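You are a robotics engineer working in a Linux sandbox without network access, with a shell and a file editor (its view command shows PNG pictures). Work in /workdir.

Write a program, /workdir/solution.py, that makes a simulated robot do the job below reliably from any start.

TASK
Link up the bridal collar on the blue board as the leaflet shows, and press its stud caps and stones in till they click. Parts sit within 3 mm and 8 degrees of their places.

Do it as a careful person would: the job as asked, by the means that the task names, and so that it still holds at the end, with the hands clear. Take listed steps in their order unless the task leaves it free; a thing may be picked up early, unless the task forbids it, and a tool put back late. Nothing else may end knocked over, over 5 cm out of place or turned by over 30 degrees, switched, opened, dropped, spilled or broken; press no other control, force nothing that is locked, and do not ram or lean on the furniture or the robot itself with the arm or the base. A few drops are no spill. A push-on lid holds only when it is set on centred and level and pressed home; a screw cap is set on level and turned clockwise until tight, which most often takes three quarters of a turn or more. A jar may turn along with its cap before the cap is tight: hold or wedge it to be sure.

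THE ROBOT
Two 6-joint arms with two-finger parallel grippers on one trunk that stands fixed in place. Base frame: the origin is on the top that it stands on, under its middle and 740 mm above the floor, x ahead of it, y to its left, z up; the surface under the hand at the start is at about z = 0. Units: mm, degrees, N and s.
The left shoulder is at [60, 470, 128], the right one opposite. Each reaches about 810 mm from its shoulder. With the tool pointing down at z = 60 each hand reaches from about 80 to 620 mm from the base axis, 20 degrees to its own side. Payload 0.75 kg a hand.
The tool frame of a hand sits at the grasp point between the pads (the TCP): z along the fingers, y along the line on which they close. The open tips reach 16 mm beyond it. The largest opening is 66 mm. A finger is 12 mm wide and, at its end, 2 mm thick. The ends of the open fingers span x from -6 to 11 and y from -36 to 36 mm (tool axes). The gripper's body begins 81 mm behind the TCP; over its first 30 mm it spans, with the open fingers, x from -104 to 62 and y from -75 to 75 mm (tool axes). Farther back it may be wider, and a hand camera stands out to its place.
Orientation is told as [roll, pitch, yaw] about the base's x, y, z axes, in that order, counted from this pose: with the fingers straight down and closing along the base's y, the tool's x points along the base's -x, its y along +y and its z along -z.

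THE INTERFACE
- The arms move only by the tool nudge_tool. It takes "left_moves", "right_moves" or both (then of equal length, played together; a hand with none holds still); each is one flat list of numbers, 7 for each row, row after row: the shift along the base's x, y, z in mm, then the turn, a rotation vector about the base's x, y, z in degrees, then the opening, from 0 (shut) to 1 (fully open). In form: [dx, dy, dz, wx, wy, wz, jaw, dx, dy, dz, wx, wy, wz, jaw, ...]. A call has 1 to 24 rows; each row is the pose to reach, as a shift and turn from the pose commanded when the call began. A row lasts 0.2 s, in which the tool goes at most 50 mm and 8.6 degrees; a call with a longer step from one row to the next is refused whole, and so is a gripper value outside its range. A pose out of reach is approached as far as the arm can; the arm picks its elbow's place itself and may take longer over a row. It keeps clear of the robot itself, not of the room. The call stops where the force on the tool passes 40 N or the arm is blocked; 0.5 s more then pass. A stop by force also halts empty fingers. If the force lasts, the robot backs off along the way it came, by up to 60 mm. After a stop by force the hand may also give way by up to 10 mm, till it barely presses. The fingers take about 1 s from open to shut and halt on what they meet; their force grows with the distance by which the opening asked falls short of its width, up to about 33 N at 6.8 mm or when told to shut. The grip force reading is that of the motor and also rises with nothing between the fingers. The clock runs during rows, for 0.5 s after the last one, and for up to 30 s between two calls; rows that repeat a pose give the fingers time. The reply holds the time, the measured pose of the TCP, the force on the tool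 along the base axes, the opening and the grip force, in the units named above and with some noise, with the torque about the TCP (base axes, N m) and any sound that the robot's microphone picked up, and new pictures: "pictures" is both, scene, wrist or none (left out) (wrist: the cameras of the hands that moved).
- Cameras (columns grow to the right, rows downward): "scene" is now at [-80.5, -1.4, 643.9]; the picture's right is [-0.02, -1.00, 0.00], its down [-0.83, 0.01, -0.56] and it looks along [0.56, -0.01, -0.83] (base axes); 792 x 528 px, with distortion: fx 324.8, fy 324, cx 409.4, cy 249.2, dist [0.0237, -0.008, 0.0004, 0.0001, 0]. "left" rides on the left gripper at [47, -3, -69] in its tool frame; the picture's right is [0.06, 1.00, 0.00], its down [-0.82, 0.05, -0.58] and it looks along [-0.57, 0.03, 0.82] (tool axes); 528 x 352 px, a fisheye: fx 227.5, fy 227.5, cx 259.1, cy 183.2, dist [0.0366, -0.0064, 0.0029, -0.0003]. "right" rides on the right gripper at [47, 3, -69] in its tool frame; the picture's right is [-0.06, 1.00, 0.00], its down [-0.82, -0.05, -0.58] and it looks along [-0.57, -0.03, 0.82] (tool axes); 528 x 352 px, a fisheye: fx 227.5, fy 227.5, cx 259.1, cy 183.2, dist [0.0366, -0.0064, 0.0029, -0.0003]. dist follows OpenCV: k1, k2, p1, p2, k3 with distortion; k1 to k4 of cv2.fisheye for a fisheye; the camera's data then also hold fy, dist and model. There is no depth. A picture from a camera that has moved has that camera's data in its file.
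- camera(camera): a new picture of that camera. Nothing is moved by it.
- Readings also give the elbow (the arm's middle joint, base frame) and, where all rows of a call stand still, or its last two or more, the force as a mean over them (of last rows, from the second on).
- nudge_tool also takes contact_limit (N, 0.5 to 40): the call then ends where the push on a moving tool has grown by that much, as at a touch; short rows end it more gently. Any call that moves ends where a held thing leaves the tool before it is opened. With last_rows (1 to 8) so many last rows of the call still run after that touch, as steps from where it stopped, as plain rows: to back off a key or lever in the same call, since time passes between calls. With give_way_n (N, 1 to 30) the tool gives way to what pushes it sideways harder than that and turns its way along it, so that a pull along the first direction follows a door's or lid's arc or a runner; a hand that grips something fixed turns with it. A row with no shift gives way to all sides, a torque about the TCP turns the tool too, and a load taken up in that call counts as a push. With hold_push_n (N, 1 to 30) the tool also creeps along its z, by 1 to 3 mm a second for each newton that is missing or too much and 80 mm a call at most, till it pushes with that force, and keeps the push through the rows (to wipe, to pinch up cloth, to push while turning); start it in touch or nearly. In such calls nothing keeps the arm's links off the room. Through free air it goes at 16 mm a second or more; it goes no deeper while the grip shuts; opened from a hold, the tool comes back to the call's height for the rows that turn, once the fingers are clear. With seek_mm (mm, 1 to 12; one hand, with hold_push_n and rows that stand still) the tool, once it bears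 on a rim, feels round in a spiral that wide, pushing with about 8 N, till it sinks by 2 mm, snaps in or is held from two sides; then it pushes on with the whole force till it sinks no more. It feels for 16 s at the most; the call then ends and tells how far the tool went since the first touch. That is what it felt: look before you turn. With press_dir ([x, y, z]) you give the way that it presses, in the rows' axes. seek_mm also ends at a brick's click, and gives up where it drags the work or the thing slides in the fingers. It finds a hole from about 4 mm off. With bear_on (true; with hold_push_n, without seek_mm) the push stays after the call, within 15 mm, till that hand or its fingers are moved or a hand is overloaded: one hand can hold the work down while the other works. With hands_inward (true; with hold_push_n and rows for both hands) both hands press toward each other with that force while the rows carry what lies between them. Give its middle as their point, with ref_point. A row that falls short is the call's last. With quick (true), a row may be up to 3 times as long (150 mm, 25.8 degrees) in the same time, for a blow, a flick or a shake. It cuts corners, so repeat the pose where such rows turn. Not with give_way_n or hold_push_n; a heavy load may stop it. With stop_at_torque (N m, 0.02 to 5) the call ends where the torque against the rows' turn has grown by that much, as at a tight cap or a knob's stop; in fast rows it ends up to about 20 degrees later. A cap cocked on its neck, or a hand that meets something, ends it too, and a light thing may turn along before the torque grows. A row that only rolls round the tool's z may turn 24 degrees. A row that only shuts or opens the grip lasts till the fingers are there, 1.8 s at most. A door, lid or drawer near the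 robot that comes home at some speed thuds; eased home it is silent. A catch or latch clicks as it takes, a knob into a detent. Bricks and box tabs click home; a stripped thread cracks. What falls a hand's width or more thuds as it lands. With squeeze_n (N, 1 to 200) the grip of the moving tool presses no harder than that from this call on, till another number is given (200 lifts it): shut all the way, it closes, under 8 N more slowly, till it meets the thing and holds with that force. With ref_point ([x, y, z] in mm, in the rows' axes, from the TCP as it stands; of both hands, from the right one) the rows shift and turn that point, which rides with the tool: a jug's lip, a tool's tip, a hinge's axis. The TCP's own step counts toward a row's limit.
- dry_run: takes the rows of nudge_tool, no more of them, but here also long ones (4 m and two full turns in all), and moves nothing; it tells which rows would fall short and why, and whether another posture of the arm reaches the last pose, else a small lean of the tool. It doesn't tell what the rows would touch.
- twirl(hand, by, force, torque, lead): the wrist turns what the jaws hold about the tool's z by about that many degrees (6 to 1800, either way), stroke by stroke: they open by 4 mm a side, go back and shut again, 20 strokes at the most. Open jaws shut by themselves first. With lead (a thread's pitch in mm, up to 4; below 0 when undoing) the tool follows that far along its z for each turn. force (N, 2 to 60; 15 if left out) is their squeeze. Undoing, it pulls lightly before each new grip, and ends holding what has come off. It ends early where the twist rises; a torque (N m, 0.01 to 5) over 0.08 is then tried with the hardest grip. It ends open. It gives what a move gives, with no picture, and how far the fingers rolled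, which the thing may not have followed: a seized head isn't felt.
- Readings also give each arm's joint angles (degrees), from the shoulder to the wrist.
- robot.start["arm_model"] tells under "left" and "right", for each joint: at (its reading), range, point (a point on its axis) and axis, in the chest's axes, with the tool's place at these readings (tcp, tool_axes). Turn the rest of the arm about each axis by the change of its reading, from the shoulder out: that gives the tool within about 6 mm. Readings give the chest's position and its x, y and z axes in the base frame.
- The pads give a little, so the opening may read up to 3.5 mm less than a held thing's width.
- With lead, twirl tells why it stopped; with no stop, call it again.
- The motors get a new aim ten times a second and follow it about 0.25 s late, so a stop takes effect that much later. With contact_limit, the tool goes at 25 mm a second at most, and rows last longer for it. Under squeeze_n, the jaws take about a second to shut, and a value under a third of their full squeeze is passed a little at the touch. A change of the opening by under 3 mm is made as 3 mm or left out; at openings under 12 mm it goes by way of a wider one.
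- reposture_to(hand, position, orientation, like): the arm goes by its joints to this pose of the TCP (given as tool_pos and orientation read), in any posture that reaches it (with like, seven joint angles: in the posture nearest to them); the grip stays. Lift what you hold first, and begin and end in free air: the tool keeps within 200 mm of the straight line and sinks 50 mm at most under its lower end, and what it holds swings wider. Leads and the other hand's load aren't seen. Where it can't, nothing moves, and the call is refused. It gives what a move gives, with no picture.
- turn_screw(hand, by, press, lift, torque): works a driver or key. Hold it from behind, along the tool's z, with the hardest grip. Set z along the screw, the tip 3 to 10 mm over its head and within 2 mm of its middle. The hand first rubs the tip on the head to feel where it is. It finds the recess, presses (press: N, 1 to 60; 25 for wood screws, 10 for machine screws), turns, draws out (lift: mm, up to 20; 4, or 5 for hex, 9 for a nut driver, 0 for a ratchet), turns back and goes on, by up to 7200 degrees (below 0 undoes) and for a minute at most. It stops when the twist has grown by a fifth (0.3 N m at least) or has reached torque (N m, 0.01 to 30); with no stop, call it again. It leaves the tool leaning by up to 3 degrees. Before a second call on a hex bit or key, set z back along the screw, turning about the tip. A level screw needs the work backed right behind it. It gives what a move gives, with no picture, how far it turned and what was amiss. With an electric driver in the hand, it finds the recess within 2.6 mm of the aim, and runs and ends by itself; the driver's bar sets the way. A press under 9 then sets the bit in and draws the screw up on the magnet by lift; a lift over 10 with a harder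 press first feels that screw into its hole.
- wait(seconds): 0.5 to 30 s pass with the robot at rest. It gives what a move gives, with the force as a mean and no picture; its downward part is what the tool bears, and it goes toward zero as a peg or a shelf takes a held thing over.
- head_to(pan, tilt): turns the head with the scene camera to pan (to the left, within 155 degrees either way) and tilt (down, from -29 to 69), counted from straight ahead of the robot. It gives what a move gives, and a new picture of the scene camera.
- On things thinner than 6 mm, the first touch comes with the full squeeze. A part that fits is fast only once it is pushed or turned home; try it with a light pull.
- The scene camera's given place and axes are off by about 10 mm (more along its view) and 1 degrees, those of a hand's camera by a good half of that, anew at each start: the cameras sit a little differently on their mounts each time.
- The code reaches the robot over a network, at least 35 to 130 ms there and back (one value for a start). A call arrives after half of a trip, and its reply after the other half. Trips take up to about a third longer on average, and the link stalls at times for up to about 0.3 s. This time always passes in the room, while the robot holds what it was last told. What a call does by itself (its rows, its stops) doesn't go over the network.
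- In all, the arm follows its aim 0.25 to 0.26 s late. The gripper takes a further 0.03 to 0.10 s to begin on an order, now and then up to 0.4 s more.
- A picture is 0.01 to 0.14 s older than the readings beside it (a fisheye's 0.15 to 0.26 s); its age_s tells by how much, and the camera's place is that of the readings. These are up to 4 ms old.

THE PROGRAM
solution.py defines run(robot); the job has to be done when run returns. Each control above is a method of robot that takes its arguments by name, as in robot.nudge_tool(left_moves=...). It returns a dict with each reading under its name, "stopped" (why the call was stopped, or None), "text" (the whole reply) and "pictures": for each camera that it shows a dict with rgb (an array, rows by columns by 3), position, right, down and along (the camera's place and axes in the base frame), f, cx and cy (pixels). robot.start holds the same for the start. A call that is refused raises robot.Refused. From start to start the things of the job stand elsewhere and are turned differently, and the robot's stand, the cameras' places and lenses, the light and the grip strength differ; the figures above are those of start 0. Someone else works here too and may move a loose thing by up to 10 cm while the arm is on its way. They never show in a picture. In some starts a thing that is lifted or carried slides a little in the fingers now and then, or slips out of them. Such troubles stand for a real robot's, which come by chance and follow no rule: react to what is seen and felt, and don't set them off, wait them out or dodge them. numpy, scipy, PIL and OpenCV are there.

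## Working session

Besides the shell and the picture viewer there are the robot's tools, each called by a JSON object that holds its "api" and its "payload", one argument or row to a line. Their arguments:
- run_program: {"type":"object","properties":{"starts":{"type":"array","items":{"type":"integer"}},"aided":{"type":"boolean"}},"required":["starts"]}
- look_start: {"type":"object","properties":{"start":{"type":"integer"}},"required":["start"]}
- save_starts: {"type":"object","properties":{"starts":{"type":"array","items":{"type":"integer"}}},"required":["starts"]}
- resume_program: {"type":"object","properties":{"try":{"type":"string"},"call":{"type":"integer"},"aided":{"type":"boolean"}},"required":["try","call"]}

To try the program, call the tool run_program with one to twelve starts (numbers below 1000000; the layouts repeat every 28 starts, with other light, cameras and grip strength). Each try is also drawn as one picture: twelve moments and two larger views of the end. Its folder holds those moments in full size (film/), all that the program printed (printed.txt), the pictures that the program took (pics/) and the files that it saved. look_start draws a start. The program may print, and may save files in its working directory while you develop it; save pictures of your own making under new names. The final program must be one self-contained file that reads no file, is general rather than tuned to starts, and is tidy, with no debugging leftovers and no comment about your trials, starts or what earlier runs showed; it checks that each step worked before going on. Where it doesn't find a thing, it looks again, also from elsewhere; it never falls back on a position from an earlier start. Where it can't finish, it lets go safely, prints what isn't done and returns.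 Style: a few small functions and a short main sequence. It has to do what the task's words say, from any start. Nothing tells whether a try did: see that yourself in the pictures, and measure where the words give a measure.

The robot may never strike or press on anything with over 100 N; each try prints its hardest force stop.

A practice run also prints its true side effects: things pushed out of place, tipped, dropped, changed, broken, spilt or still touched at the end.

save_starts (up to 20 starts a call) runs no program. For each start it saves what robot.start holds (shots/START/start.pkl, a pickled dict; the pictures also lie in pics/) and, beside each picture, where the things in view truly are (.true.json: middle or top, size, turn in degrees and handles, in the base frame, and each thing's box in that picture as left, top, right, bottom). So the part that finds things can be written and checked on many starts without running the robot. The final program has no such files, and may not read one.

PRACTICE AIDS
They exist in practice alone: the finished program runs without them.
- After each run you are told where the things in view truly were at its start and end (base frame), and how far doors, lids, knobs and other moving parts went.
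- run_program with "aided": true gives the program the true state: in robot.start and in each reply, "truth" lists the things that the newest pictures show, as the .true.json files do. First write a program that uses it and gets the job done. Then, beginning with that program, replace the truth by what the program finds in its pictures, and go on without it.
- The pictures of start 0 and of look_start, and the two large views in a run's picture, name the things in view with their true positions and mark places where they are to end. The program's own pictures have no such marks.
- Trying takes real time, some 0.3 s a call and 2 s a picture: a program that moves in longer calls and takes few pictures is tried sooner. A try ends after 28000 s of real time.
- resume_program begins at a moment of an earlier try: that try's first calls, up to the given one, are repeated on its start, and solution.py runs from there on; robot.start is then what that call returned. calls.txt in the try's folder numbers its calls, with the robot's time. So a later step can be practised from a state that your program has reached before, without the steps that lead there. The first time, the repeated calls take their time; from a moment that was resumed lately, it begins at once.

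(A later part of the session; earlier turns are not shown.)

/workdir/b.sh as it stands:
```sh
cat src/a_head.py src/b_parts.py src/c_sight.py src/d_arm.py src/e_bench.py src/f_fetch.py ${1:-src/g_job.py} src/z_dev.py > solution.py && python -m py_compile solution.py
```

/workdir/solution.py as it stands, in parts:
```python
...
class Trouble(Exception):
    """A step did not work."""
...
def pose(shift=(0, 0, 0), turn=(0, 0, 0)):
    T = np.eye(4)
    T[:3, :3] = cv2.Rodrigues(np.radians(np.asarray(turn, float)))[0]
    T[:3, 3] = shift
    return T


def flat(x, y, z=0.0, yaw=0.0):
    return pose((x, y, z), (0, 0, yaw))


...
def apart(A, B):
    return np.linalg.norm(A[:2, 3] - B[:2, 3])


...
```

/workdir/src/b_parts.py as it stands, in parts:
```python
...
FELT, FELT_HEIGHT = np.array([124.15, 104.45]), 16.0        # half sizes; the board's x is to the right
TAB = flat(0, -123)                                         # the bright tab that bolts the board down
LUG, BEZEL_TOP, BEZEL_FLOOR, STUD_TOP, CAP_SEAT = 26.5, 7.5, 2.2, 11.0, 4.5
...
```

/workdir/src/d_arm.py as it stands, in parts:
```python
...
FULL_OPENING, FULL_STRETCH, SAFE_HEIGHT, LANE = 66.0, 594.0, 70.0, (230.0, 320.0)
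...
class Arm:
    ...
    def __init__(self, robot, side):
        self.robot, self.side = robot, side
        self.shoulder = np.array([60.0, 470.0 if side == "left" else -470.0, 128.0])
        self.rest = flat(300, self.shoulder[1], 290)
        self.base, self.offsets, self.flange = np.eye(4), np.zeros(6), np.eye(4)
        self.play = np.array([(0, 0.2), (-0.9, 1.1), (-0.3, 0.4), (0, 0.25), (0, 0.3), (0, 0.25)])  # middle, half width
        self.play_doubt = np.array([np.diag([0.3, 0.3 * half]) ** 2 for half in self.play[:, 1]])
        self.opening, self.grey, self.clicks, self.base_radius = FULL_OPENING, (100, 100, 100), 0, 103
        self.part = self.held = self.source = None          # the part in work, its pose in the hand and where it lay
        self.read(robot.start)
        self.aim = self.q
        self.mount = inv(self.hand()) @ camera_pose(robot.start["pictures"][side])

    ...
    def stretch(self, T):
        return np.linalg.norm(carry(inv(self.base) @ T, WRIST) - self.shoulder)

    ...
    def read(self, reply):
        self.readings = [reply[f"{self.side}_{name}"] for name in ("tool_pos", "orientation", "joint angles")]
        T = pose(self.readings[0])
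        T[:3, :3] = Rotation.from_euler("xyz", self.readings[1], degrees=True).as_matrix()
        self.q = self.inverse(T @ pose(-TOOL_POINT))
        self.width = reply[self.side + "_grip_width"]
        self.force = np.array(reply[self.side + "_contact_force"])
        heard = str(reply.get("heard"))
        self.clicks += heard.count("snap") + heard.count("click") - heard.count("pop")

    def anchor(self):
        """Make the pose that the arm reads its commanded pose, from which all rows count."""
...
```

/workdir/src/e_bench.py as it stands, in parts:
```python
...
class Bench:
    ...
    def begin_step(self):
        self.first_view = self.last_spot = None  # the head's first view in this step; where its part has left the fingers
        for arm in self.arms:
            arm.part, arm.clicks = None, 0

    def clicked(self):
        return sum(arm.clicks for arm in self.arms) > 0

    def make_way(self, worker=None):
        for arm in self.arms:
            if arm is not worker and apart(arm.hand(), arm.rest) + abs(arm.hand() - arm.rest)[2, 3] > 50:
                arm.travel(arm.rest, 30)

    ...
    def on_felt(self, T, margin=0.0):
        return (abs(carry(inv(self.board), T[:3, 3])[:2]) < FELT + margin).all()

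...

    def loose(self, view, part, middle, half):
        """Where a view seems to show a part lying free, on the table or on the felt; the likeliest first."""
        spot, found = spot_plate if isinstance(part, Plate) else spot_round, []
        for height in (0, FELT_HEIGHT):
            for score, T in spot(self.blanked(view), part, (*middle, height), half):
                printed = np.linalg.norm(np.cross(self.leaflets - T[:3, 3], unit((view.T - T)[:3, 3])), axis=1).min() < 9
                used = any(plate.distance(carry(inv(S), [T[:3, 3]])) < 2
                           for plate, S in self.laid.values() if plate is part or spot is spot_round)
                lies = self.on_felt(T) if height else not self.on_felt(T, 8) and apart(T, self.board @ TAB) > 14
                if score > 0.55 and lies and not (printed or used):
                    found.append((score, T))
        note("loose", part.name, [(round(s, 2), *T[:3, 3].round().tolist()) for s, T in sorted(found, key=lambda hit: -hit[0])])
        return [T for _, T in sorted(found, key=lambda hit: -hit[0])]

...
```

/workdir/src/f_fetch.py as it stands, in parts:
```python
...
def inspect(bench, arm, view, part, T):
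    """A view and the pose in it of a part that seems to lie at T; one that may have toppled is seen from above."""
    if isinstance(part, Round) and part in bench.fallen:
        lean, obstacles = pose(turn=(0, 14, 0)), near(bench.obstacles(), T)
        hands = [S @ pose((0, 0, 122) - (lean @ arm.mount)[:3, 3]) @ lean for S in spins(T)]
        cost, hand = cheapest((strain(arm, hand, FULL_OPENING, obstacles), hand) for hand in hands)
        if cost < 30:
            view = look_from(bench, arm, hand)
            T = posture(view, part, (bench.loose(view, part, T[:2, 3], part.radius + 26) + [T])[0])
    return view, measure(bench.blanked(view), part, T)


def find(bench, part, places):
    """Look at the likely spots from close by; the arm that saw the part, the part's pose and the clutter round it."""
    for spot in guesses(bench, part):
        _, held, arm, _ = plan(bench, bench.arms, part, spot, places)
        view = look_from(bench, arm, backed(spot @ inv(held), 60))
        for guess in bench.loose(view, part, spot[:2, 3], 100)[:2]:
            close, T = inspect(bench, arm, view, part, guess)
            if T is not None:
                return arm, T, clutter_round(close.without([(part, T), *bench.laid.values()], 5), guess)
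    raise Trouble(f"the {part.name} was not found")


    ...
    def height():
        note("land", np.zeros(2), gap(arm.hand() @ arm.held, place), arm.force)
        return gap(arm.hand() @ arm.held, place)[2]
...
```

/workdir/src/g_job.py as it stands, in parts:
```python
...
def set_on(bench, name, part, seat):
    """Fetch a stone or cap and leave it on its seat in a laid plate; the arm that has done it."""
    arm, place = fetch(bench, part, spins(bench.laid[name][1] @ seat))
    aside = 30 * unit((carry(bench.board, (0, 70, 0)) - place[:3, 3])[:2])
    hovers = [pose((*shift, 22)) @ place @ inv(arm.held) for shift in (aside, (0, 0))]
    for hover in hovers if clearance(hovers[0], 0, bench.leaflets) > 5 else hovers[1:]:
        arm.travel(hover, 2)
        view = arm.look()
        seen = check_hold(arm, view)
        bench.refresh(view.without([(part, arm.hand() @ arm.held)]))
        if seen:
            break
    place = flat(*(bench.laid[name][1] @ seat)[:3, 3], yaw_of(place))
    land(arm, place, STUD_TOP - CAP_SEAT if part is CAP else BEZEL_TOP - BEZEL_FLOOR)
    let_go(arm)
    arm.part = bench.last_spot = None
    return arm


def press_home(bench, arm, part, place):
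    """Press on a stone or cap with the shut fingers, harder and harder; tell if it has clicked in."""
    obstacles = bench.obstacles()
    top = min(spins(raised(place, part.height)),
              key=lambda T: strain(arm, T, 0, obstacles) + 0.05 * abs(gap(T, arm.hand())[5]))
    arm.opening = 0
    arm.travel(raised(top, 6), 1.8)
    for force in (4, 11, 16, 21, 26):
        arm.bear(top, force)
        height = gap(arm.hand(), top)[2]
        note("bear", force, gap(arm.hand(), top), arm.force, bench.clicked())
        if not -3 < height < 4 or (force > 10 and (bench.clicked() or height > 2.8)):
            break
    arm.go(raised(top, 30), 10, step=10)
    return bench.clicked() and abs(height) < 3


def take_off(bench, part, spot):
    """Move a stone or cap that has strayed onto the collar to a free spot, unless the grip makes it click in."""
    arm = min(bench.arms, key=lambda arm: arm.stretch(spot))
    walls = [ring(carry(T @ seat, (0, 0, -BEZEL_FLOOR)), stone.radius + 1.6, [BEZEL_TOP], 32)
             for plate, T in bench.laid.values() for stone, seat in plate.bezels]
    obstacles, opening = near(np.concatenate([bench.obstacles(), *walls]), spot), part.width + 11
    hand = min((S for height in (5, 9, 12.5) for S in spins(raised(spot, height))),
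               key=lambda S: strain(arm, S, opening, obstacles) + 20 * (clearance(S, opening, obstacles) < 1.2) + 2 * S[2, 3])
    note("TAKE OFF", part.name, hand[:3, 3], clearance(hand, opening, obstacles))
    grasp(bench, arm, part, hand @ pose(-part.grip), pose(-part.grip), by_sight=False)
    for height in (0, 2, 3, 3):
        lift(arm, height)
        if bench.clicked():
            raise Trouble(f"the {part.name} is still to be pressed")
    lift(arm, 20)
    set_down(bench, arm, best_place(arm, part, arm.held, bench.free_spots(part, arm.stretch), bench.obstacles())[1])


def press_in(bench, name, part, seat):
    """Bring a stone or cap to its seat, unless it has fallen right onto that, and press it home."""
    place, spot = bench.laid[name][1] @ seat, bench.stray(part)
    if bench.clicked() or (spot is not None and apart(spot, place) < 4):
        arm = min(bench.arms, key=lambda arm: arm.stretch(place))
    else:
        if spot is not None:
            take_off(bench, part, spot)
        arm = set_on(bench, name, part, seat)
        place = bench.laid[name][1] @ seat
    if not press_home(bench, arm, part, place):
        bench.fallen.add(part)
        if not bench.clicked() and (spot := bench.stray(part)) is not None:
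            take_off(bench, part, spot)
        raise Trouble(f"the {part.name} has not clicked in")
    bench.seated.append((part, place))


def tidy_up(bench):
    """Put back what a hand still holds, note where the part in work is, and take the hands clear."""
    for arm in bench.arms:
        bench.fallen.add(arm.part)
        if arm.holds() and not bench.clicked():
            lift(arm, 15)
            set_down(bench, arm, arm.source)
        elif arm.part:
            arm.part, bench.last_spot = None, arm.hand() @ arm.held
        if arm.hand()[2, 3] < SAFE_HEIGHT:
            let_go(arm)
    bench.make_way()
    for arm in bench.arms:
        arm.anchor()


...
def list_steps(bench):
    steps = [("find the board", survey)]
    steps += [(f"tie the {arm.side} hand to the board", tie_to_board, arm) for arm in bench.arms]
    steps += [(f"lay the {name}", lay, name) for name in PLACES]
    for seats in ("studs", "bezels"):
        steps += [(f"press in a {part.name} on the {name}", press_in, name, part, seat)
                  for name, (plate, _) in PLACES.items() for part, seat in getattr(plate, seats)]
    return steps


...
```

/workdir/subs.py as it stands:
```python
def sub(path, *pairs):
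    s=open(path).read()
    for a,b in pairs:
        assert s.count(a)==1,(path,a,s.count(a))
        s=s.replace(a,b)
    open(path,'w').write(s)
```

```bash
cd /workdir && python - <<'EOF'
from subs import sub
sub('src/b_parts.py',("TAB = flat(0, -123)                                         # the bright tab that bolts the board down",
 "TABS = flat(0, -123), flat(0, 123)                          # the bright tabs that bolt the board down"))
sub('src/d_arm.py',("""        self.clicks += heard.count("snap") + heard.count("click") - heard.count("pop")
""","""        self.clicks += heard.count("snap") + heard.count("click")
        self.pops += heard.count("pop")
"""),("""        self.opening, self.grey, self.clicks, self.base_radius = FULL_OPENING, (100, 100, 100), 0, 103
""","""        self.opening, self.grey, self.base_radius = FULL_OPENING, (100, 100, 100), 103
        self.clicks = self.pops = 0                         # how often a part was heard to go home, or to come out
"""))
sub('src/e_bench.py',("def loose(self, view, part, middle, half):","def loose(self, view, part, middle, half, least=0.55):"),
("""                lies = self.on_felt(T) if height else not self.on_felt(T, 8) and apart(T, self.board @ TAB) > 14
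                if score > 0.55 and lies and not (printed or used):
""","""                tab = any(apart(T, self.board @ S) < 14 for S in TABS)
                lies = self.on_felt(T) if height else not self.on_felt(T, 8)
                if score > least and lies and not (printed or used or tab):
"""),
("""    def clicked(self):""","""    def nearest(self, T):
        return min(self.arms, key=lambda arm: arm.stretch(T))

    def clicked(self):"""))
sub('src/f_fetch.py',("T[:2, 3], part.radius + 26) + [T])[0])","T[:2, 3], part.radius + 26, 0.2) + [T])[0])"),
("""        for guess in bench.loose(view, part, spot[:2, 3], 100)[:2]:
""","""        faint = bench.loose(view, part, spot[:2, 3], 40, 0.2)       # the hand's shadow may dull it
        for guess in bench.loose(view, part, spot[:2, 3], 100)[:2] + faint[:1]:
"""))
sub('src/g_job.py',("pose((*shift, 22))","pose((*shift, 32))"),
('''harder and harder; tell if it has clicked in."""''','''harder and harder; tell if it then stands at its seat's height."""'''),
("    return bench.clicked() and abs(height) < 3\n","    return abs(height) < 3\n"),
("    arm = min(bench.arms, key=lambda arm: arm.stretch(spot))\n","    arm = bench.nearest(spot)\n"),
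("        arm = min(bench.arms, key=lambda arm: arm.stretch(place))\n","        arm = bench.nearest(place)\n"),
("    if not press_home(bench, arm, part, place):\n","    if not (press_home(bench, arm, part, place) and bench.clicked()):\n"),
("""def tidy_up(bench):""",'''def press_again(bench):
    """If a stone or cap was heard to pop out, press on all of them once more."""
    for part, place in bench.seated if any(arm.pops for arm in bench.arms) else ():
        bench.begin_step()
        bench.make_way(bench.nearest(place))
        if not press_home(bench, bench.nearest(place), part, place):
            raise Trouble(f"a {part.name} has left its seat")


def tidy_up(bench):'''),
("""getattr(plate, seats)]
    return steps
""","""getattr(plate, seats)]
    return steps + [("press in what has popped out", press_again)]
"""))
EOF
sh b.sh; grep -n "TAB" solution.py | head; cat t_plan.py | head -50
```

```text
81:TABS = flat(0, -123), flat(0, 123)                          # the bright tabs that bolt the board down
706:                tab = any(apart(T, self.board @ S) < 14 for S in TABS)
# kinematic dry run of the whole job on saved starts
exec(open('dev.py').read())
def note(*a): pass
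for f in 'e_bench f_fetch g_job'.split(): exec(open(f'src/{f}.py').read())
N={'long pendant plate':PENDANT,'left end plate':LEFT_END,'right end plate':RIGHT_END,'link plate':LINK,'stud cap':CAP,'red cabochon':RED,'white cabochon':WHITE,'green cabochon':GREEN,'blue cabochon':BLUE}
OFF={PENDANT:(0.5,32.5),LINK:(-.5,13),RIGHT_END:(-16,8),LEFT_END:(16,8)}
def fake(i):
    class R: start=pickle.load(open(f'shots/{i}/start.pkl','rb')); Refused=KeyError
    b=Bench(R); c=geo.load(f'shots/{i}/pics/000_scene.png'); T=geo.campose(c)
    v=View(c,T); v=View(c,T,grey_of(v,-330)); B,sh=spot_board(v); b.board=flat(*B[:2,3],FELT_HEIGHT,yaw_of(B)); v.T=b.board@inv(B)@v.T; b.leaflets=spot_leaflets(v,b.board)
    tr=json.load(open(f'shots/{i}/pics/000_scene.true.json'))['things']
    th=[(N[t['name']],flat(*t['centre'][:2],0,t['yaw'])@flat(*OFF.get(N[t['name']],(0,0)))) for t in tr if t['name'] in N]
    if i==27 and len(th)<16: th.append((BLUE,flat(97,-599,0)))
    return b,th
ST={}
def follow(s,path,free=True):
    b=ST['b']; tall=np.r_[b.leaflets,ring((0,0,0),35,range(0,330,15))]
    for q in path:
        H=s.hand(q); c=clearance(H,s.opening,near(tall,H)); r=np.linalg.norm((H[:3,3]-s.shoulder)[:2])
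        if c<ST['min'][0]: ST['min']=(round(c),ST['step'],s.side,H[:3,3].round())
        ST['q']=np.maximum(ST['q'],abs(q)); ST['n']+=1
    s.q=s.aim=path[-1]
Arm.follow=follow; Arm.bear=lambda s,T,f:(follow(s,[s.joints(T)]),setattr(s,'clicks',s.clicks+1))
Arm.seek=lambda s,w:None
def so(s,o): s.opening=min(o,66); s.width=s.opening
Arm.set_opening=so; Arm.look=lambda s,masked=True:ST['v']; Arm.holds=lambda s:s.part is not None and s.opening==0
class V:
    def without(s,*a): return s
ST['v']=V(); measure=lambda v,p,T:T; check_hold=lambda *a,**k:True; Bench.refresh=lambda *a:0; Bench.blanked=lambda s,v:v; Bench.board_in=lambda s,v:s.board
def find(bench,part,places):
    T=bench.last_spot
    if T is None:
        bench.make_way(); k=[j for j,(p,_) in enumerate(ST['th']) if p is part][0]; T=ST['th'].pop(k)[1]
    cl=np.concatenate([np.zeros((0,3))]+[np.insert(carry(S,np.insert(p.rim,2,0,1))[:,:2],2,12,1) for p,S in ST['th'] if apart(S,T)<120])
    c,held,arm,g=plan(bench,bench.arms,part,T,places); look_from(bench,arm,backed(T@inv(held),60))
    c,held,arm,g=plan(bench,[arm],part,T,places,cl)
    ST['relay']+=g is not places
    if c>16 or tilt_of(held)>21: print('    ',part.name,T[:3,3].round(),arm.side,round(c,1),'lean',round(tilt_of(held)),'direct' if g is places else 'relay')
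    return arm,T,cl
if __name__=='__main__':
  for i in range(int(sys.argv[1]),int(sys.argv[2])):
    b,th=fake(i); ST.update(b=b,th=th,min=(999,),q=np.zeros(6),n=0,relay=0); t=time.time()
    for st in list_steps(b)[3:]:
        ST['step']=st[0]
        try: st[1](b,*st[2:])
        except (Trouble,IndexError) as e: print('    FAIL',st[0],e)
        b.last_spot=b.arms[0].part=b.arms[1].part=None; b.arms[0].clicks=b.arms[1].clicks=0
    print(i,'board',b.board[:2,3].round(),'relays',ST['relay'],'min',ST['min'],'qmax',ST['q'].round(),'cpu',round(time.time()-t),flush=True)
```

```bash
cd /workdir && sed -i 's/"press in what has popped out"/"make sure that nothing has popped out"/' src/g_job.py && sh b.sh && mkdir -p old/src_034 && cp src/*.py old/src_034/ && timeout 300 python t_plan.py 0 3
```

```text
     white stone [ 281. -170.    0.] right 36.8 lean 0 direct
0 board [258. -40.] relays 2 min (13, 'press in a stud cap on the right end', 'right', array([ 344., -232.,   13.])) qmax [ 88.  44. 156.   0. 105. 135.] cpu 11
1 board [253. -32.] relays 3 min (6, 'press in a white stone on the pendant', 'right', array([ 392., -131.,    6.])) qmax [ 76.  48. 158.  10. 105. 135.] cpu 12
2 board [258. -24.] relays 2 min (8, 'press in a stud cap on the right end', 'right', array([ 411., -144.,    5.])) qmax [ 96.  52. 150.  10. 105. 165.] cpu 11
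```

{"api": "run_program", "payload": {
  "starts": [54,57,58,59,60,61,62,63,64,65,66,68]
}}

```text
start 54: the program ran to its end; ended at 807 s after 512 calls; force stops 0; side effects: none; picture: runs/034_start54/film.png
truly, at the start (base frame, mm): long pendant plate middle [50.0, -118.0, 6.0], turned 8.0 degrees; left end plate middle [435.0, 5.0, 5.0], turned -103.0 degrees; right end plate middle [306.0, 44.0, 5.0], turned 160.0 degrees; link plate middle [187.0, 93.0, 4.0], turned -94.0 degrees; link plate middle [335.0, 166.0, 4.0], turned -165.0 degrees; stud cap middle [141.0, -170.0, 6.0], turned -43.0 degrees; stud cap middle [129.0, -216.0, 6.0], turned -20.0 degrees; stud cap middle [381.0, -348.0, 6.0], turned -62.0 degrees; stud cap middle [424.0, -388.0, 6.0], turned 92.0 degrees; red cabochon middle [370.0, -524.0, 8.0], turned 32.0 degrees; white cabochon middle [354.0, -28.0, 7.0], turned -25.0 degrees; white cabochon middle [451.0, -247.0, 7.0], turned 99.0 degrees; green cabochon middle [431.0, -344.0, 8.0], turned 72.0 degrees; green cabochon middle [115.0, -352.0, 8.0], turned 66.0 degrees; blue cabochon middle [265.0, -556.0, 8.0], turned -132.0 degrees; blue cabochon middle [455.0, -467.0, 8.0], turned 161.0 degrees
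truly, at the end (base frame, mm): long pendant plate middle [246.0, -180.0, 22.0], turned -91.0 degrees; left end plate middle [341.0, -83.0, 21.0], turned -153.0 degrees; right end plate middle [341.0, -276.0, 21.0], turned -23.0 degrees; link plate middle [279.0, -237.0, 20.0], turned -59.0 degrees; link plate middle [281.0, -126.0, 20.0], turned -122.0 degrees; stud cap middle [277.0, -207.0, 26.0], turned -28.0 degrees; stud cap middle [278.0, -155.0, 26.0], turned -23.0 degrees; stud cap middle [304.0, -253.0, 26.0], turned -40.0 degrees; stud cap middle [306.0, -109.0, 27.0], turned 61.0 degrees; red cabochon middle [271.0, -181.0, 26.0], turned 91.0 degrees; white cabochon middle [221.0, -180.0, 25.0], turned -102.0 degrees; white cabochon middle [244.0, -180.0, 25.0], turned -112.0 degrees; green cabochon middle [285.0, -128.0, 26.0], turned 40.0 degrees; green cabochon middle [283.0, -234.0, 26.0], turned 113.0 degrees; blue cabochon middle [325.0, -270.0, 26.0], turned -125.0 degrees; blue cabochon middle [326.0, -91.0, 26.0], turned -111.0 degrees
[186] REPLY t=317.8 ['the right tool went since the first touch: [-1.4, -0.8, -8.4]', 'stopped in row 2 (right hand): it sank and bears again, or is held from two sides; the commanded pose is now the measured one']
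[417] REPLY t=659.7 ['the right tool went since the first touch: [0.0, 0.2, -2.3]']
[446] REPLY t=708.0 ['the right tool went since the first touch: [-0.6, -0.9, -5.4]', 'heard: snap', 'stopped in row 2 (right hand): it sank and bears again, or is held from two sides; the commanded pose is now the measured one']
The collar is done.
cpu 37.3

start 57: the program ran to its end; ended at 798 s after 526 calls; force stops 0; side effects: none; picture: runs/034_start57/film.png
truly, at the start (base frame, mm): long pendant plate middle [220.0, 197.0, 6.0], turned -148.0 degrees; left end plate middle [428.0, 313.0, 5.0], turned 163.0 degrees; right end plate middle [344.0, 181.0, 5.0], turned -86.0 degrees; link plate middle [116.0, 322.0, 4.0], turned 134.0 degrees; link plate middle [295.0, 315.0, 4.0], turned 77.0 degrees; stud cap middle [396.0, 43.0, 6.0], turned 116.0 degrees; stud cap middle [294.0, -386.0, 6.0], turned 29.0 degrees; stud cap middle [204.0, -455.0, 6.0], turned -76.0 degrees; stud cap middle [285.0, -262.0, 6.0], turned 41.0 degrees; red cabochon middle [190.0, -292.0, 8.0], turned 132.0 degrees; white cabochon middle [392.0, -131.0, 7.0], turned 101.0 degrees; white cabochon middle [392.0, -233.0, 7.0], turned 54.0 degrees; green cabochon middle [404.0, -300.0, 8.0], turned 71.0 degrees; green cabochon middle [256.0, -211.0, 8.0], turned 42.0 degrees; blue cabochon middle [263.0, -327.0, 8.0], turned -10.0 degrees; blue cabochon middle [331.0, -216.0, 8.0], turned 89.0 degrees
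truly, at the end (base frame, mm): long pendant plate middle [197.0, -30.0, 22.0], turned -91.0 degrees; left end plate middle [291.0, 68.0, 21.0], turned -152.0 degrees; right end plate middle [291.0, -127.0, 21.0], turned -28.0 degrees; link plate middle [231.0, -86.0, 20.0], turned -56.0 degrees; link plate middle [231.0, 25.0, 20.0], turned -122.0 degrees; stud cap middle [227.0, -57.0, 26.0], turned 12.0 degrees; stud cap middle [256.0, -101.0, 26.0], turned 78.0 degrees; stud cap middle [228.0, -4.0, 26.0], turned -16.0 degrees; stud cap middle [256.0, 41.0, 26.0], turned 69.0 degrees; red cabochon middle [222.0, -30.0, 26.0], turned -155.0 degrees; white cabochon middle [172.0, -30.0, 25.0], turned 26.0 degrees; white cabochon middle [195.0, -30.0, 25.0], turned -37.0 degrees; green cabochon middle [236.0, 23.0, 26.0], turned -172.0 degrees; green cabochon middle [235.0, -84.0, 26.0], turned 106.0 degrees; blue cabochon middle [276.0, 61.0, 26.0], turned -13.0 degrees; blue cabochon middle [276.0, -120.0, 26.0], turned 137.0 degrees
[374] REPLY t=580.7 ['the right tool went since the first touch: [-0.9, -2.7, -2.7]', 'stopped in row 2 (right hand): it sank and bears again, or is held from two sides; the commanded pose is now the measured one']
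The collar is done.
cpu 41.2

start 58: the program ran to its end; ended at 813 s after 538 calls; force stops 0; side effects: none; picture: runs/034_start58/film.png
truly, at the start (base frame, mm): long pendant plate middle [47.0, 126.0, 6.0], turned 161.0 degrees; left end plate middle [495.0, 305.0, 5.0], turned -98.0 degrees; right end plate middle [367.0, 168.0, 5.0], turned -3.0 degrees; link plate middle [91.0, 319.0, 4.0], turned -125.0 degrees; link plate middle [219.0, 250.0, 4.0], turned -70.0 degrees; stud cap middle [230.0, -201.0, 6.0], turned -25.0 degrees; stud cap middle [301.0, -404.0, 6.0], turned 103.0 degrees; stud cap middle [411.0, -144.0, 6.0], turned 149.0 degrees; stud cap middle [293.0, -268.0, 6.0], turned -24.0 degrees; red cabochon middle [171.0, -295.0, 8.0], turned -93.0 degrees; white cabochon middle [194.0, -223.0, 7.0], turned -93.0 degrees; white cabochon middle [402.0, -376.0, 7.0], turned 2.0 degrees; green cabochon middle [30.0, -181.0, 8.0], turned 150.0 degrees; green cabochon middle [248.0, -312.0, 8.0], turned -2.0 degrees; blue cabochon middle [365.0, -317.0, 8.0], turned 152.0 degrees; blue cabochon middle [87.0, -107.0, 8.0], turned 178.0 degrees
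truly, at the end (base frame, mm): long pendant plate middle [196.0, -30.0, 22.0], turned -91.0 degrees; left end plate middle [291.0, 67.0, 21.0], turned -152.0 degrees; right end plate middle [291.0, -127.0, 21.0], turned -25.0 degrees; link plate middle [230.0, -86.0, 20.0], turned -58.0 degrees; link plate middle [231.0, 24.0, 20.0], turned -123.0 degrees; stud cap middle [227.0, -4.0, 26.0], turned -11.0 degrees; stud cap middle [255.0, -102.0, 26.0], turned 152.0 degrees; stud cap middle [256.0, 40.0, 26.0], turned 45.0 degrees; stud cap middle [227.0, -57.0, 26.0], turned 34.0 degrees; red cabochon middle [221.0, -31.0, 26.0], turned -111.0 degrees; white cabochon middle [171.0, -30.0, 25.0], turned -136.0 degrees; white cabochon middle [194.0, -30.0, 25.0], turned -24.0 degrees; green cabochon middle [234.0, -84.0, 26.0], turned 167.0 degrees; green cabochon middle [235.0, 22.0, 26.0], turned 22.0 degrees; blue cabochon middle [276.0, 59.0, 26.0], turned 148.0 degrees; blue cabochon middle [275.0, -120.0, 26.0], turned -133.0 degrees
[278] TROUBLE the stud cap is no longer there
[353] REPLY t=543.0 ['the right tool went since the first touch: [-0.6, -2.0, -4.0]', 'stopped in row 2 (right hand): it sank and bears again, or is held from two sides; the commanded pose is now the measured one']
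[388] REPLY t=600.7 ['the right tool went since the first touch: [-1.4, 1.0, -4.0]', 'stopped in row 2 (right hand): it sank and bears again, or is held from two sides; the commanded pose is now the measured one']
[494] REPLY t=745.2 ['the right tool went since the first touch: [0.6, -0.1, -1.1]', 'heard: snap', 'stopped in row 2 (right hand): it sank and bears again, or is held from two sides; the commanded pose is now the measured one']
[523] REPLY t=792.4 ['the right tool went since the first touch: [-2.1, -1.9, -6.5]', 'heard: snap', 'stopped in row 2 (right hand): it sank and bears again, or is held from two sides; the commanded pose is now the measured one']
The collar is done.
cpu 41.4

start 59: the program ran to its end; ended at 738 s after 499 calls; force stops 0; side effects: none; picture: runs/034_start59/film.png
truly, at the start (base frame, mm): long pendant plate middle [235.0, 167.0, 6.0], turned -165.0 degrees; left end plate middle [248.0, 283.0, 5.0], turned 9.0 degrees; right end plate middle [352.0, 177.0, 5.0], turned -86.0 degrees; link plate middle [-1.0, 135.0, 4.0], turned 163.0 degrees; link plate middle [94.0, 131.0, 4.0], turned -94.0 degrees; stud cap middle [408.0, -196.0, 6.0], turned -68.0 degrees; stud cap middle [122.0, -181.0, 6.0], turned -10.0 degrees; stud cap middle [288.0, -232.0, 6.0], turned 123.0 degrees; stud cap middle [405.0, -112.0, 6.0], turned -166.0 degrees; red cabochon middle [270.0, -421.0, 8.0], turned 126.0 degrees; white cabochon middle [164.0, -230.0, 7.0], turned -154.0 degrees; white cabochon middle [361.0, -226.0, 7.0], turned -146.0 degrees; green cabochon middle [196.0, -337.0, 8.0], turned -92.0 degrees; green cabochon middle [81.0, -222.0, 8.0], turned 115.0 degrees; blue cabochon middle [254.0, -229.0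, 8.0], turned 101.0 degrees; blue cabochon middle [210.0, -228.0, 8.0], turned 124.0 degrees
truly, at the end (base frame, mm): long pendant plate middle [197.0, -30.0, 22.0], turned -90.0 degrees; left end plate middle [291.0, 67.0, 21.0], turned -153.0 degrees; right end plate middle [291.0, -127.0, 21.0], turned -26.0 degrees; link plate middle [231.0, -86.0, 20.0], turned -59.0 degrees; link plate middle [231.0, 25.0, 20.0], turned -123.0 degrees; stud cap middle [255.0, -102.0, 26.0], turned -153.0 degrees; stud cap middle [228.0, -4.0, 26.0], turned -38.0 degrees; stud cap middle [228.0, -57.0, 26.0], turned -175.0 degrees; stud cap middle [256.0, 41.0, 26.0], turned 175.0 degrees; red cabochon middle [222.0, -30.0, 26.0], turned -114.0 degrees; white cabochon middle [172.0, -30.0, 25.0], turned -63.0 degrees; white cabochon middle [195.0, -30.0, 25.0], turned 141.0 degrees; green cabochon middle [236.0, 23.0, 26.0], turned -65.0 degrees; green cabochon middle [235.0, -84.0, 26.0], turned 133.0 degrees; blue cabochon middle [276.0, -121.0, 26.0], turned 151.0 degrees; blue cabochon middle [276.0, 60.0, 26.0], turned 136.0 degrees
The collar is done.
cpu 40.4

start 60: the program ran to its end; ended at 588 s after 328 calls; force stops 0; side effects: none; picture: runs/034_start60/film.png
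truly, at the start (base frame, mm): long pendant plate middle [188.0, 192.0, 6.0], turned 58.0 degrees; left end plate middle [316.0, 179.0, 5.0], turned -93.0 degrees; right end plate middle [438.0, 284.0, 5.0], turned 57.0 degrees; link plate middle [67.0, 194.0, 4.0], turned 157.0 degrees; link plate middle [208.0, 290.0, 4.0], turned 179.0 degrees; stud cap middle [204.0, -327.0, 6.0], turned 25.0 degrees; stud cap middle [115.0, -153.0, 6.0], turned -84.0 degrees; stud cap middle [181.0, -224.0, 6.0], turned 13.0 degrees; stud cap middle [383.0, -164.0, 6.0], turned 5.0 degrees; red cabochon middle [71.0, -144.0, 8.0], turned -140.0 degrees; white cabochon middle [272.0, -350.0, 7.0], turned 7.0 degrees; white cabochon middle [117.0, -196.0, 7.0], turned -64.0 degrees; green cabochon middle [344.0, -339.0, 8.0], turned -37.0 degrees; green cabochon middle [391.0, -248.0, 8.0], turned 30.0 degrees; blue cabochon middle [344.0, -235.0, 8.0], turned 80.0 degrees; blue cabochon middle [295.0, -271.0, 8.0], turned -150.0 degrees
truly, at the end (base frame, mm): long pendant plate middle [198.0, -30.0, 22.0], turned -89.0 degrees; left end plate middle [292.0, 67.0, 21.0], turned -154.0 degrees; right end plate middle [292.0, -127.0, 21.0], turned -25.0 degrees; link plate middle [232.0, -86.0, 20.0], turned -59.0 degrees; link plate middle [268.0, 109.0, 9.0], turned -178.0 degrees; stud cap middle [204.0, -327.0, 6.0], turned 25.0 degrees; stud cap middle [115.0, -153.0, 6.0], turned -84.0 degrees; stud cap middle [181.0, -224.0, 6.0], turned 13.0 degrees; stud cap middle [383.0, -164.0, 6.0], turned 5.0 degrees; red cabochon middle [71.0, -144.0, 8.0], turned -140.0 degrees; white cabochon middle [272.0, -350.0, 7.0], turned 7.0 degrees; white cabochon middle [117.0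, -196.0, 7.0], turned -64.0 degrees; green cabochon middle [344.0, -339.0, 8.0], turned -37.0 degrees; green cabochon middle [391.0, -248.0, 8.0], turned 30.0 degrees; blue cabochon middle [344.0, -235.0, 8.0], turned 80.0 degrees; blue cabochon middle [295.0, -271.0, 8.0], turned -150.0 degrees
[180] REPLY t=296.1 ['stopped in row 11 (left hand): the held thing left the tool; the commanded pose is now the measured one']
[180] TROUBLE the left arm was stopped: stopped in row 11 (left hand): the held thing left the tool; the commanded pose is now the measured one
[192] TROUBLE the link plate is no longer there
[210] TROUBLE the link plate is not in the fingers
[248] TROUBLE the link plate is no longer there
[262] TROUBLE the link plate is not in the fingers
[274] TROUBLE the link plate is not in the fingers
[284] TROUBLE the link plate is no longer there
[322] TROUBLE the link plate is no longer there
Not done: lay the left link; press in a stud cap on the pendant; press in a stud cap on the pendant; press in a stud cap on the right end; press in a stud cap on the left end; press in a white stone on the pendant; press in a white stone on the pendant; press in a red stone on the pendant; press in a blue stone on the right end; press in a blue stone on the left end; press in a green stone on the right link; press in a green stone on the left link; make sure that nothing has popped out
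cpu 72.3

start 61: the program ran to its end; ended at 970 s after 620 calls; force stops 0; side effects: none; picture: runs/034_start61/film.png
truly, at the start (base frame, mm): long pendant plate middle [14.0, 121.0, 6.0], turned 155.0 degrees; left end plate middle [444.0, 329.0, 5.0], turned 6.0 degrees; right end plate middle [244.0, 232.0, 5.0], turned -112.0 degrees; link plate middle [71.0, 264.0, 4.0], turned 36.0 degrees; link plate middle [290.0, 343.0, 4.0], turned 101.0 degrees; stud cap middle [345.0, -164.0, 6.0], turned -101.0 degrees; stud cap middle [336.0, -328.0, 6.0], turned 26.0 degrees; stud cap middle [98.0, -270.0, 6.0], turned 13.0 degrees; stud cap middle [90.0, -64.0, 6.0], turned -141.0 degrees; red cabochon middle [388.0, -130.0, 8.0], turned 62.0 degrees; white cabochon middle [60.0, -222.0, 7.0], turned 66.0 degrees; white cabochon middle [86.0, 3.0, 7.0], turned 36.0 degrees; green cabochon middle [165.0, -238.0, 8.0], turned 30.0 degrees; green cabochon middle [170.0, -185.0, 8.0], turned 168.0 degrees; blue cabochon middle [272.0, -287.0, 8.0], turned 103.0 degrees; blue cabochon middle [212.0, -185.0, 8.0], turned -120.0 degrees
truly, at the end (base frame, mm): long pendant plate middle [198.0, 20.0, 22.0], turned -91.0 degrees; left end plate middle [291.0, 118.0, 21.0], turned -152.0 degrees; right end plate middle [291.0, -76.0, 21.0], turned -25.0 degrees; link plate middle [230.0, -35.0, 20.0], turned -60.0 degrees; link plate middle [232.0, 76.0, 20.0], turned -122.0 degrees; stud cap middle [255.0, -51.0, 26.0], turned -126.0 degrees; stud cap middle [257.0, 91.0, 26.0], turned 10.0 degrees; stud cap middle [228.0, -7.0, 26.0], turned 28.0 degrees; stud cap middle [229.0, 46.0, 26.0], turned -50.0 degrees; red cabochon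 middle [223.0, 20.0, 26.0], turned -162.0 degrees; white cabochon middle [196.0, 20.0, 25.0], turned -25.0 degrees; white cabochon middle [173.0, 21.0, 25.0], turned 170.0 degrees; green cabochon middle [234.0, -33.0, 26.0], turned 78.0 degrees; green cabochon middle [236.0, 73.0, 26.0], turned 126.0 degrees; blue cabochon middle [277.0, 111.0, 26.0], turned 102.0 degrees; blue cabochon middle [275.0, -70.0, 26.0], turned -67.0 degrees
[81] TROUBLE the right end plate is no longer there
[115] REPLY t=200.7 ['stopped in row 1 (right hand): the held thing left the tool; the commanded pose is now the measured one']
[115] TROUBLE the right arm was stopped: stopped in row 1 (right hand): the held thing left the tool; the commanded pose is now the measured one
[196] REPLY t=327.9 ['the left tool went since the first touch: [0.1, 0.4, -8.2]', 'stopped in row 2 (left hand): it sank and bears again, or is held from two sides; the commanded pose is now the measured one']
[467] REPLY t=754.8 ['the right tool went since the first touch: [-2.2, 0.1, 0.1]']
The collar is done.
cpu 48.7

start 62: the program ran to its end; ended at 800 s after 549 calls; force stops 0; side effects: none; picture: runs/034_start62/film.png
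truly, at the start (base frame, mm): long pendant plate middle [165.0, 144.0, 6.0], turned -95.0 degrees; left end plate middle [507.0, 298.0, 5.0], turned -144.0 degrees; right end plate middle [364.0, 178.0, 5.0], turned -94.0 degrees; link plate middle [222.0, 307.0, 4.0], turned 42.0 degrees; link plate middle [345.0, 293.0, 4.0], turned 61.0 degrees; stud cap middle [116.0, -58.0, 6.0], turned 124.0 degrees; stud cap middle [236.0, -228.0, 6.0], turned -170.0 degrees; stud cap middle [143.0, -306.0, 6.0], turned -44.0 degrees; stud cap middle [354.0, -273.0, 6.0], turned -41.0 degrees; red cabochon middle [553.0, -317.0, 8.0], turned -145.0 degrees; white cabochon middle [96.0, -13.0, 7.0], turned -147.0 degrees; white cabochon middle [186.0, -215.0, 7.0], turned -66.0 degrees; green cabochon middle [356.0, -452.0, 8.0], turned 148.0 degrees; green cabochon middle [199.0, -270.0, 8.0], turned -90.0 degrees; blue cabochon middle [296.0, -281.0, 8.0], turned 28.0 degrees; blue cabochon middle [130.0, -119.0, 8.0], turned 175.0 degrees
truly, at the end (base frame, mm): long pendant plate middle [247.0, -30.0, 22.0], turned -91.0 degrees; left end plate middle [341.0, 67.0, 21.0], turned -153.0 degrees; right end plate middle [341.0, -127.0, 21.0], turned -24.0 degrees; link plate middle [280.0, -87.0, 20.0], turned -58.0 degrees; link plate middle [280.0, 25.0, 20.0], turned -122.0 degrees; stud cap middle [277.0, -57.0, 26.0], turned 137.0 degrees; stud cap middle [304.0, -102.0, 26.0], turned -164.0 degrees; stud cap middle [278.0, -4.0, 26.0], turned -43.0 degrees; stud cap middle [306.0, 41.0, 26.0], turned 0.0 degrees; red cabochon middle [272.0, -31.0, 26.0], turned -118.0 degrees; white cabochon middle [245.0, -30.0, 25.0], turned -128.0 degrees; white cabochon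 middle [222.0, -30.0, 25.0], turned -112.0 degrees; green cabochon middle [285.0, 22.0, 26.0], turned -156.0 degrees; green cabochon middle [284.0, -84.0, 26.0], turned -43.0 degrees; blue cabochon middle [326.0, 60.0, 26.0], turned 27.0 degrees; blue cabochon middle [325.0, -120.0, 26.0], turned -164.0 degrees
[341] REPLY t=491.2 ['the right tool went since the first touch: [1.2, -2.4, -5.6]', 'stopped in row 2 (right hand): it sank and bears again, or is held from two sides; the commanded pose is now the measured one']
[404] REPLY t=592.2 ['the right tool went since the first touch: [-0.3, -1.9, -0.1]']
[479] REPLY t=708.8 ['the left tool went since the first touch: [-2.6, -0.4, -2.8]']
The collar is done.
cpu 43.6

start 63: the program ran to its end; ended at 891 s after 585 calls; force stops 0; side effects: none; picture: runs/034_start63/film.png
truly, at the start (base frame, mm): long pendant plate middle [183.0, 138.0, 6.0], turned 140.0 degrees; left end plate middle [505.0, 304.0, 5.0], turned 66.0 degrees; right end plate middle [377.0, 190.0, 5.0], turned -82.0 degrees; link plate middle [192.0, 259.0, 4.0], turned -114.0 degrees; link plate middle [307.0, 320.0, 4.0], turned -20.0 degrees; stud cap middle [125.0, -161.0, 6.0], turned -150.0 degrees; stud cap middle [289.0, -271.0, 6.0], turned 96.0 degrees; stud cap middle [429.0, -197.0, 6.0], turned 123.0 degrees; stud cap middle [356.0, -266.0, 6.0], turned 111.0 degrees; red cabochon middle [294.0, -226.0, 8.0], turned -115.0 degrees; white cabochon middle [420.0, -297.0, 7.0], turned -51.0 degrees; white cabochon middle [160.0, -185.0, 7.0], turned -129.0 degrees; green cabochon middle [346.0, -325.0, 8.0], turned 42.0 degrees; green cabochon middle [181.0, -406.0, 8.0], turned -137.0 degrees; blue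 cabochon middle [480.0, -315.0, 8.0], turned 139.0 degrees; blue cabochon middle [233.0, -212.0, 8.0], turned 36.0 degrees
truly, at the end (base frame, mm): long pendant plate middle [246.0, -31.0, 22.0], turned -91.0 degrees; left end plate middle [341.0, 67.0, 21.0], turned -152.0 degrees; right end plate middle [341.0, -127.0, 21.0], turned -25.0 degrees; link plate middle [280.0, -87.0, 20.0], turned -58.0 degrees; link plate middle [281.0, 24.0, 20.0], turned -122.0 degrees; stud cap middle [277.0, -5.0, 27.0], turned -179.0 degrees; stud cap middle [277.0, -57.0, 26.0], turned 154.0 degrees; stud cap middle [306.0, 40.0, 26.0], turned 135.0 degrees; stud cap middle [305.0, -102.0, 26.0], turned 132.0 degrees; red cabochon middle [271.0, -31.0, 26.0], turned 66.0 degrees; white cabochon middle [244.0, -30.0, 25.0], turned -82.0 degrees; white cabochon middle [221.0, -30.0, 25.0], turned 172.0 degrees; green cabochon middle [284.0, -84.0, 26.0], turned 135.0 degrees; green cabochon middle [285.0, 21.0, 26.0], turned 55.0 degrees; blue cabochon middle [326.0, 59.0, 26.0], turned -176.0 degrees; blue cabochon middle [326.0, -120.0, 26.0], turned 86.0 degrees
[199] TROUBLE the link plate is no longer there
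[353] REPLY t=551.2 ['the right tool went since the first touch: [-1.8, -0.7, 0.1]']
[386] REPLY t=605.5 ['the right tool went since the first touch: [-0.4, -2.1, -3.3]', 'stopped in row 2 (right hand): it sank and bears again, or is held from two sides; the commanded pose is now the measured one']
The collar is done.
cpu 41.8

start 64: the program ran to its end; ended at 790 s after 516 calls; force stops 0; side effects: none; picture: runs/034_start64/film.png
truly, at the start (base frame, mm): long pendant plate middle [124.0, 124.0, 6.0], turned 144.0 degrees; left end plate middle [459.0, 258.0, 5.0], turned -172.0 degrees; right end plate middle [421.0, 111.0, 5.0], turned -119.0 degrees; link plate middle [170.0, 238.0, 4.0], turned 53.0 degrees; link plate middle [330.0, 234.0, 4.0], turned -6.0 degrees; stud cap middle [246.0, -312.0, 6.0], turned -168.0 degrees; stud cap middle [345.0, -379.0, 6.0], turned 129.0 degrees; stud cap middle [275.0, -269.0, 6.0], turned -79.0 degrees; stud cap middle [156.0, -364.0, 6.0], turned 8.0 degrees; red cabochon middle [274.0, -449.0, 8.0], turned 5.0 degrees; white cabochon middle [286.0, -373.0, 7.0], turned 160.0 degrees; white cabochon middle [408.0, -417.0, 7.0], turned 63.0 degrees; green cabochon middle [171.0, -36.0, 8.0], turned 167.0 degrees; green cabochon middle [409.0, -322.0, 8.0], turned 90.0 degrees; blue cabochon middle [460.0, -297.0, 8.0], turned 125.0 degrees; blue cabochon middle [136.0, -223.0, 8.0], turned 62.0 degrees
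truly, at the end (base frame, mm): long pendant plate middle [247.0, -80.0, 22.0], turned -90.0 degrees; left end plate middle [341.0, 16.0, 21.0], turned -154.0 degrees; right end plate middle [341.0, -176.0, 21.0], turned -23.0 degrees; link plate middle [279.0, -136.0, 20.0], turned -61.0 degrees; link plate middle [280.0, -25.0, 20.0], turned -121.0 degrees; stud cap middle [304.0, -153.0, 26.0], turned -147.0 degrees; stud cap middle [305.0, -8.0, 27.0], turned 169.0 degrees; stud cap middle [277.0, -107.0, 26.0], turned -33.0 degrees; stud cap middle [277.0, -54.0, 26.0], turned 39.0 degrees; red cabochon middle [272.0, -80.0, 26.0], turned 49.0 degrees; white cabochon middle [245.0, -80.0, 25.0], turned 144.0 degrees; white cabochon middle [222.0, -80.0, 25.0], turned 56.0 degrees; green cabochon middle [284.0, -134.0, 26.0], turned 91.0 degrees; green cabochon middle [284.0, -28.0, 26.0], turned 133.0 degrees; blue cabochon middle [325.0, 10.0, 26.0], turned 165.0 degrees; blue cabochon middle [325.0, -170.0, 26.0], turned 84.0 degrees
[200] REPLY t=331.9 ['stopped in row 6 (left hand): the held thing left the tool; the commanded pose is now the measured one']
[200] TROUBLE the left arm was stopped: stopped in row 6 (left hand): the held thing left the tool; the commanded pose is now the measured one
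The collar is done.
cpu 40.8

start 65: the program ran to its end; ended at 761 s after 477 calls; force stops 0; side effects: none; picture: runs/034_start65/film.png
truly, at the start (base frame, mm): long pendant plate middle [260.0, 162.0, 6.0], turned -95.0 degrees; left end plate middle [370.0, 206.0, 5.0], turned -91.0 degrees; right end plate middle [216.0, 274.0, 5.0], turned -89.0 degrees; link plate middle [139.0, 303.0, 4.0], turned -82.0 degrees; link plate middle [85.0, 124.0, 4.0], turned -131.0 degrees; stud cap middle [113.0, -102.0, 6.0], turned -14.0 degrees; stud cap middle [206.0, -446.0, 6.0], turned 65.0 degrees; stud cap middle [169.0, -262.0, 6.0], turned 28.0 degrees; stud cap middle [338.0, -348.0, 6.0], turned 130.0 degrees; red cabochon middle [394.0, -59.0, 8.0], turned -33.0 degrees; white cabochon middle [444.0, -341.0, 7.0], turned 79.0 degrees; white cabochon middle [164.0, -324.0, 7.0], turned -152.0 degrees; green cabochon middle [238.0, -279.0, 8.0], turned 23.0 degrees; green cabochon middle [232.0, -343.0, 8.0], turned 92.0 degrees; blue cabochon middle [474.0, -266.0, 8.0], turned 56.0 degrees; blue cabochon middle [68.0, -131.0, 8.0], turned 29.0 degrees
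truly, at the end (base frame, mm): long pendant plate middle [197.0, -30.0, 22.0], turned -91.0 degrees; left end plate middle [291.0, 66.0, 21.0], turned -152.0 degrees; right end plate middle [291.0, -127.0, 21.0], turned -25.0 degrees; link plate middle [232.0, 24.0, 20.0], turned -123.0 degrees; link plate middle [230.0, -87.0, 20.0], turned -58.0 degrees; stud cap middle [228.0, -4.0, 26.0], turned 46.0 degrees; stud cap middle [257.0, 40.0, 26.0], turned 124.0 degrees; stud cap middle [255.0, -102.0, 26.0], turned 34.0 degrees; stud cap middle [227.0, -57.0, 26.0], turned -156.0 degrees; red cabochon middle [222.0, -31.0, 26.0], turned -155.0 degrees; white cabochon middle [195.0, -30.0, 25.0], turned 78.0 degrees; white cabochon middle [172.0, -30.0, 25.0], turned 163.0 degrees; green cabochon middle [236.0, 21.0, 26.0], turned 35.0 degrees; green cabochon middle [234.0, -84.0, 26.0], turned 170.0 degrees; blue cabochon middle [276.0, 59.0, 26.0], turned 117.0 degrees; blue cabochon middle [276.0, -120.0, 26.0], turned 79.0 degrees
[50] TROUBLE the pendant plate is no longer there
[73] REPLY t=137.2 ['the left tool went since the first touch: [-0.6, 0.1, -2.6]']
The collar is done.
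cpu 39.8

start 66: the program ran to its end; ended at 805 s after 496 calls; force stops 0; side effects: none; picture: runs/034_start66/film.png
truly, at the start (base frame, mm): long pendant plate middle [71.0, 102.0, 6.0], turned 171.0 degrees; left end plate middle [377.0, 243.0, 5.0], turned 2.0 degrees; right end plate middle [199.0, 139.0, 5.0], turned 72.0 degrees; link plate middle [18.0, 268.0, 4.0], turned -136.0 degrees; link plate middle [212.0, 270.0, 4.0], turned 86.0 degrees; stud cap middle [200.0, -284.0, 6.0], turned 171.0 degrees; stud cap middle [291.0, -391.0, 6.0], turned 26.0 degrees; stud cap middle [232.0, -439.0, 6.0], turned 3.0 degrees; stud cap middle [276.0, -262.0, 6.0], turned 178.0 degrees; red cabochon middle [357.0, -112.0, 8.0], turned 115.0 degrees; white cabochon middle [354.0, 31.0, 7.0], turned -171.0 degrees; white cabochon middle [379.0, -330.0, 7.0], turned -72.0 degrees; green cabochon middle [190.0, -438.0, 8.0], turned -91.0 degrees; green cabochon middle [-16.0, -260.0, 8.0], turned -101.0 degrees; blue cabochon middle [59.0, -217.0, 8.0], turned -104.0 degrees; blue cabochon middle [361.0, -232.0, 8.0], turned 61.0 degrees
truly, at the end (base frame, mm): long pendant plate middle [147.0, -80.0, 22.0], turned -90.0 degrees; left end plate middle [241.0, 16.0, 21.0], turned -153.0 degrees; right end plate middle [241.0, -178.0, 21.0], turned -27.0 degrees; link plate middle [181.0, -136.0, 20.0], turned -58.0 degrees; link plate middle [181.0, -25.0, 20.0], turned -123.0 degrees; stud cap middle [206.0, -9.0, 27.0], turned -178.0 degrees; stud cap middle [206.0, -152.0, 26.0], turned 76.0 degrees; stud cap middle [178.0, -107.0, 26.0], turned 92.0 degrees; stud cap middle [177.0, -54.0, 26.0], turned -151.0 degrees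; red cabochon middle [172.0, -80.0, 26.0], turned -19.0 degrees; white cabochon middle [122.0, -81.0, 25.0], turned 25.0 degrees; white cabochon middle [145.0, -80.0, 25.0], turned 124.0 degrees; green cabochon middle [185.0, -28.0, 26.0], turned -33.0 degrees; green cabochon middle [186.0, -133.0, 26.0], turned -98.0 degrees; blue cabochon middle [226.0, -171.0, 26.0], turned -100.0 degrees; blue cabochon middle [227.0, 9.0, 26.0], turned -63.0 degrees
[106] TROUBLE the left end plate is no longer there
The collar is done.
cpu 37.4

start 68: the program ran to its end; ended at 738 s after 469 calls; force stops 0; side effects: none; picture: runs/034_start68/film.png
truly, at the start (base frame, mm): long pendant plate middle [227.0, 110.0, 6.0], turned -20.0 degrees; left end plate middle [451.0, 204.0, 5.0], turned -91.0 degrees; right end plate middle [362.0, 146.0, 5.0], turned -86.0 degrees; link plate middle [90.0, 103.0, 4.0], turned 163.0 degrees; link plate middle [333.0, 270.0, 4.0], turned 19.0 degrees; stud cap middle [132.0, -78.0, 6.0], turned -165.0 degrees; stud cap middle [305.0, -424.0, 6.0], turned 25.0 degrees; stud cap middle [177.0, -232.0, 6.0], turned -135.0 degrees; stud cap middle [454.0, -372.0, 6.0], turned 19.0 degrees; red cabochon middle [408.0, -273.0, 8.0], turned 131.0 degrees; white cabochon middle [416.0, -431.0, 7.0], turned 100.0 degrees; white cabochon middle [452.0, -131.0, 7.0], turned 58.0 degrees; green cabochon middle [324.0, -256.0, 8.0], turned -78.0 degrees; green cabochon middle [84.0, -73.0, 8.0], turned 67.0 degrees; blue cabochon middle [247.0, -263.0, 8.0], turned 134.0 degrees; blue cabochon middle [462.0, 15.0, 8.0], turned 7.0 degrees
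truly, at the end (base frame, mm): long pendant plate middle [246.0, -81.0, 22.0], turned -91.0 degrees; left end plate middle [341.0, 17.0, 21.0], turned -151.0 degrees; right end plate middle [341.0, -177.0, 21.0], turned -25.0 degrees; link plate middle [280.0, -137.0, 20.0], turned -57.0 degrees; link plate middle [281.0, -26.0, 20.0], turned -123.0 degrees; stud cap middle [277.0, -55.0, 26.0], turned 180.0 degrees; stud cap middle [305.0, -152.0, 26.0], turned 58.0 degrees; stud cap middle [277.0, -108.0, 26.0], turned -105.0 degrees; stud cap middle [307.0, -10.0, 26.0], turned 89.0 degrees; red cabochon middle [271.0, -81.0, 26.0], turned -6.0 degrees; white cabochon middle [221.0, -80.0, 25.0], turned 99.0 degrees; white cabochon middle [244.0, -81.0, 25.0], turned -107.0 degrees; green cabochon middle [285.0, -29.0, 26.0], turned -50.0 degrees; green cabochon middle [285.0, -135.0, 26.0], turned -141.0 degrees; blue cabochon middle [326.0, -170.0, 26.0], turned -177.0 degrees; blue cabochon middle [326.0, 9.0, 26.0], turned -128.0 degrees
[327] REPLY t=519.7 ['the right tool went since the first touch: [-0.3, -1.8, -3.6]']
The collar is done.
cpu 38.2
```

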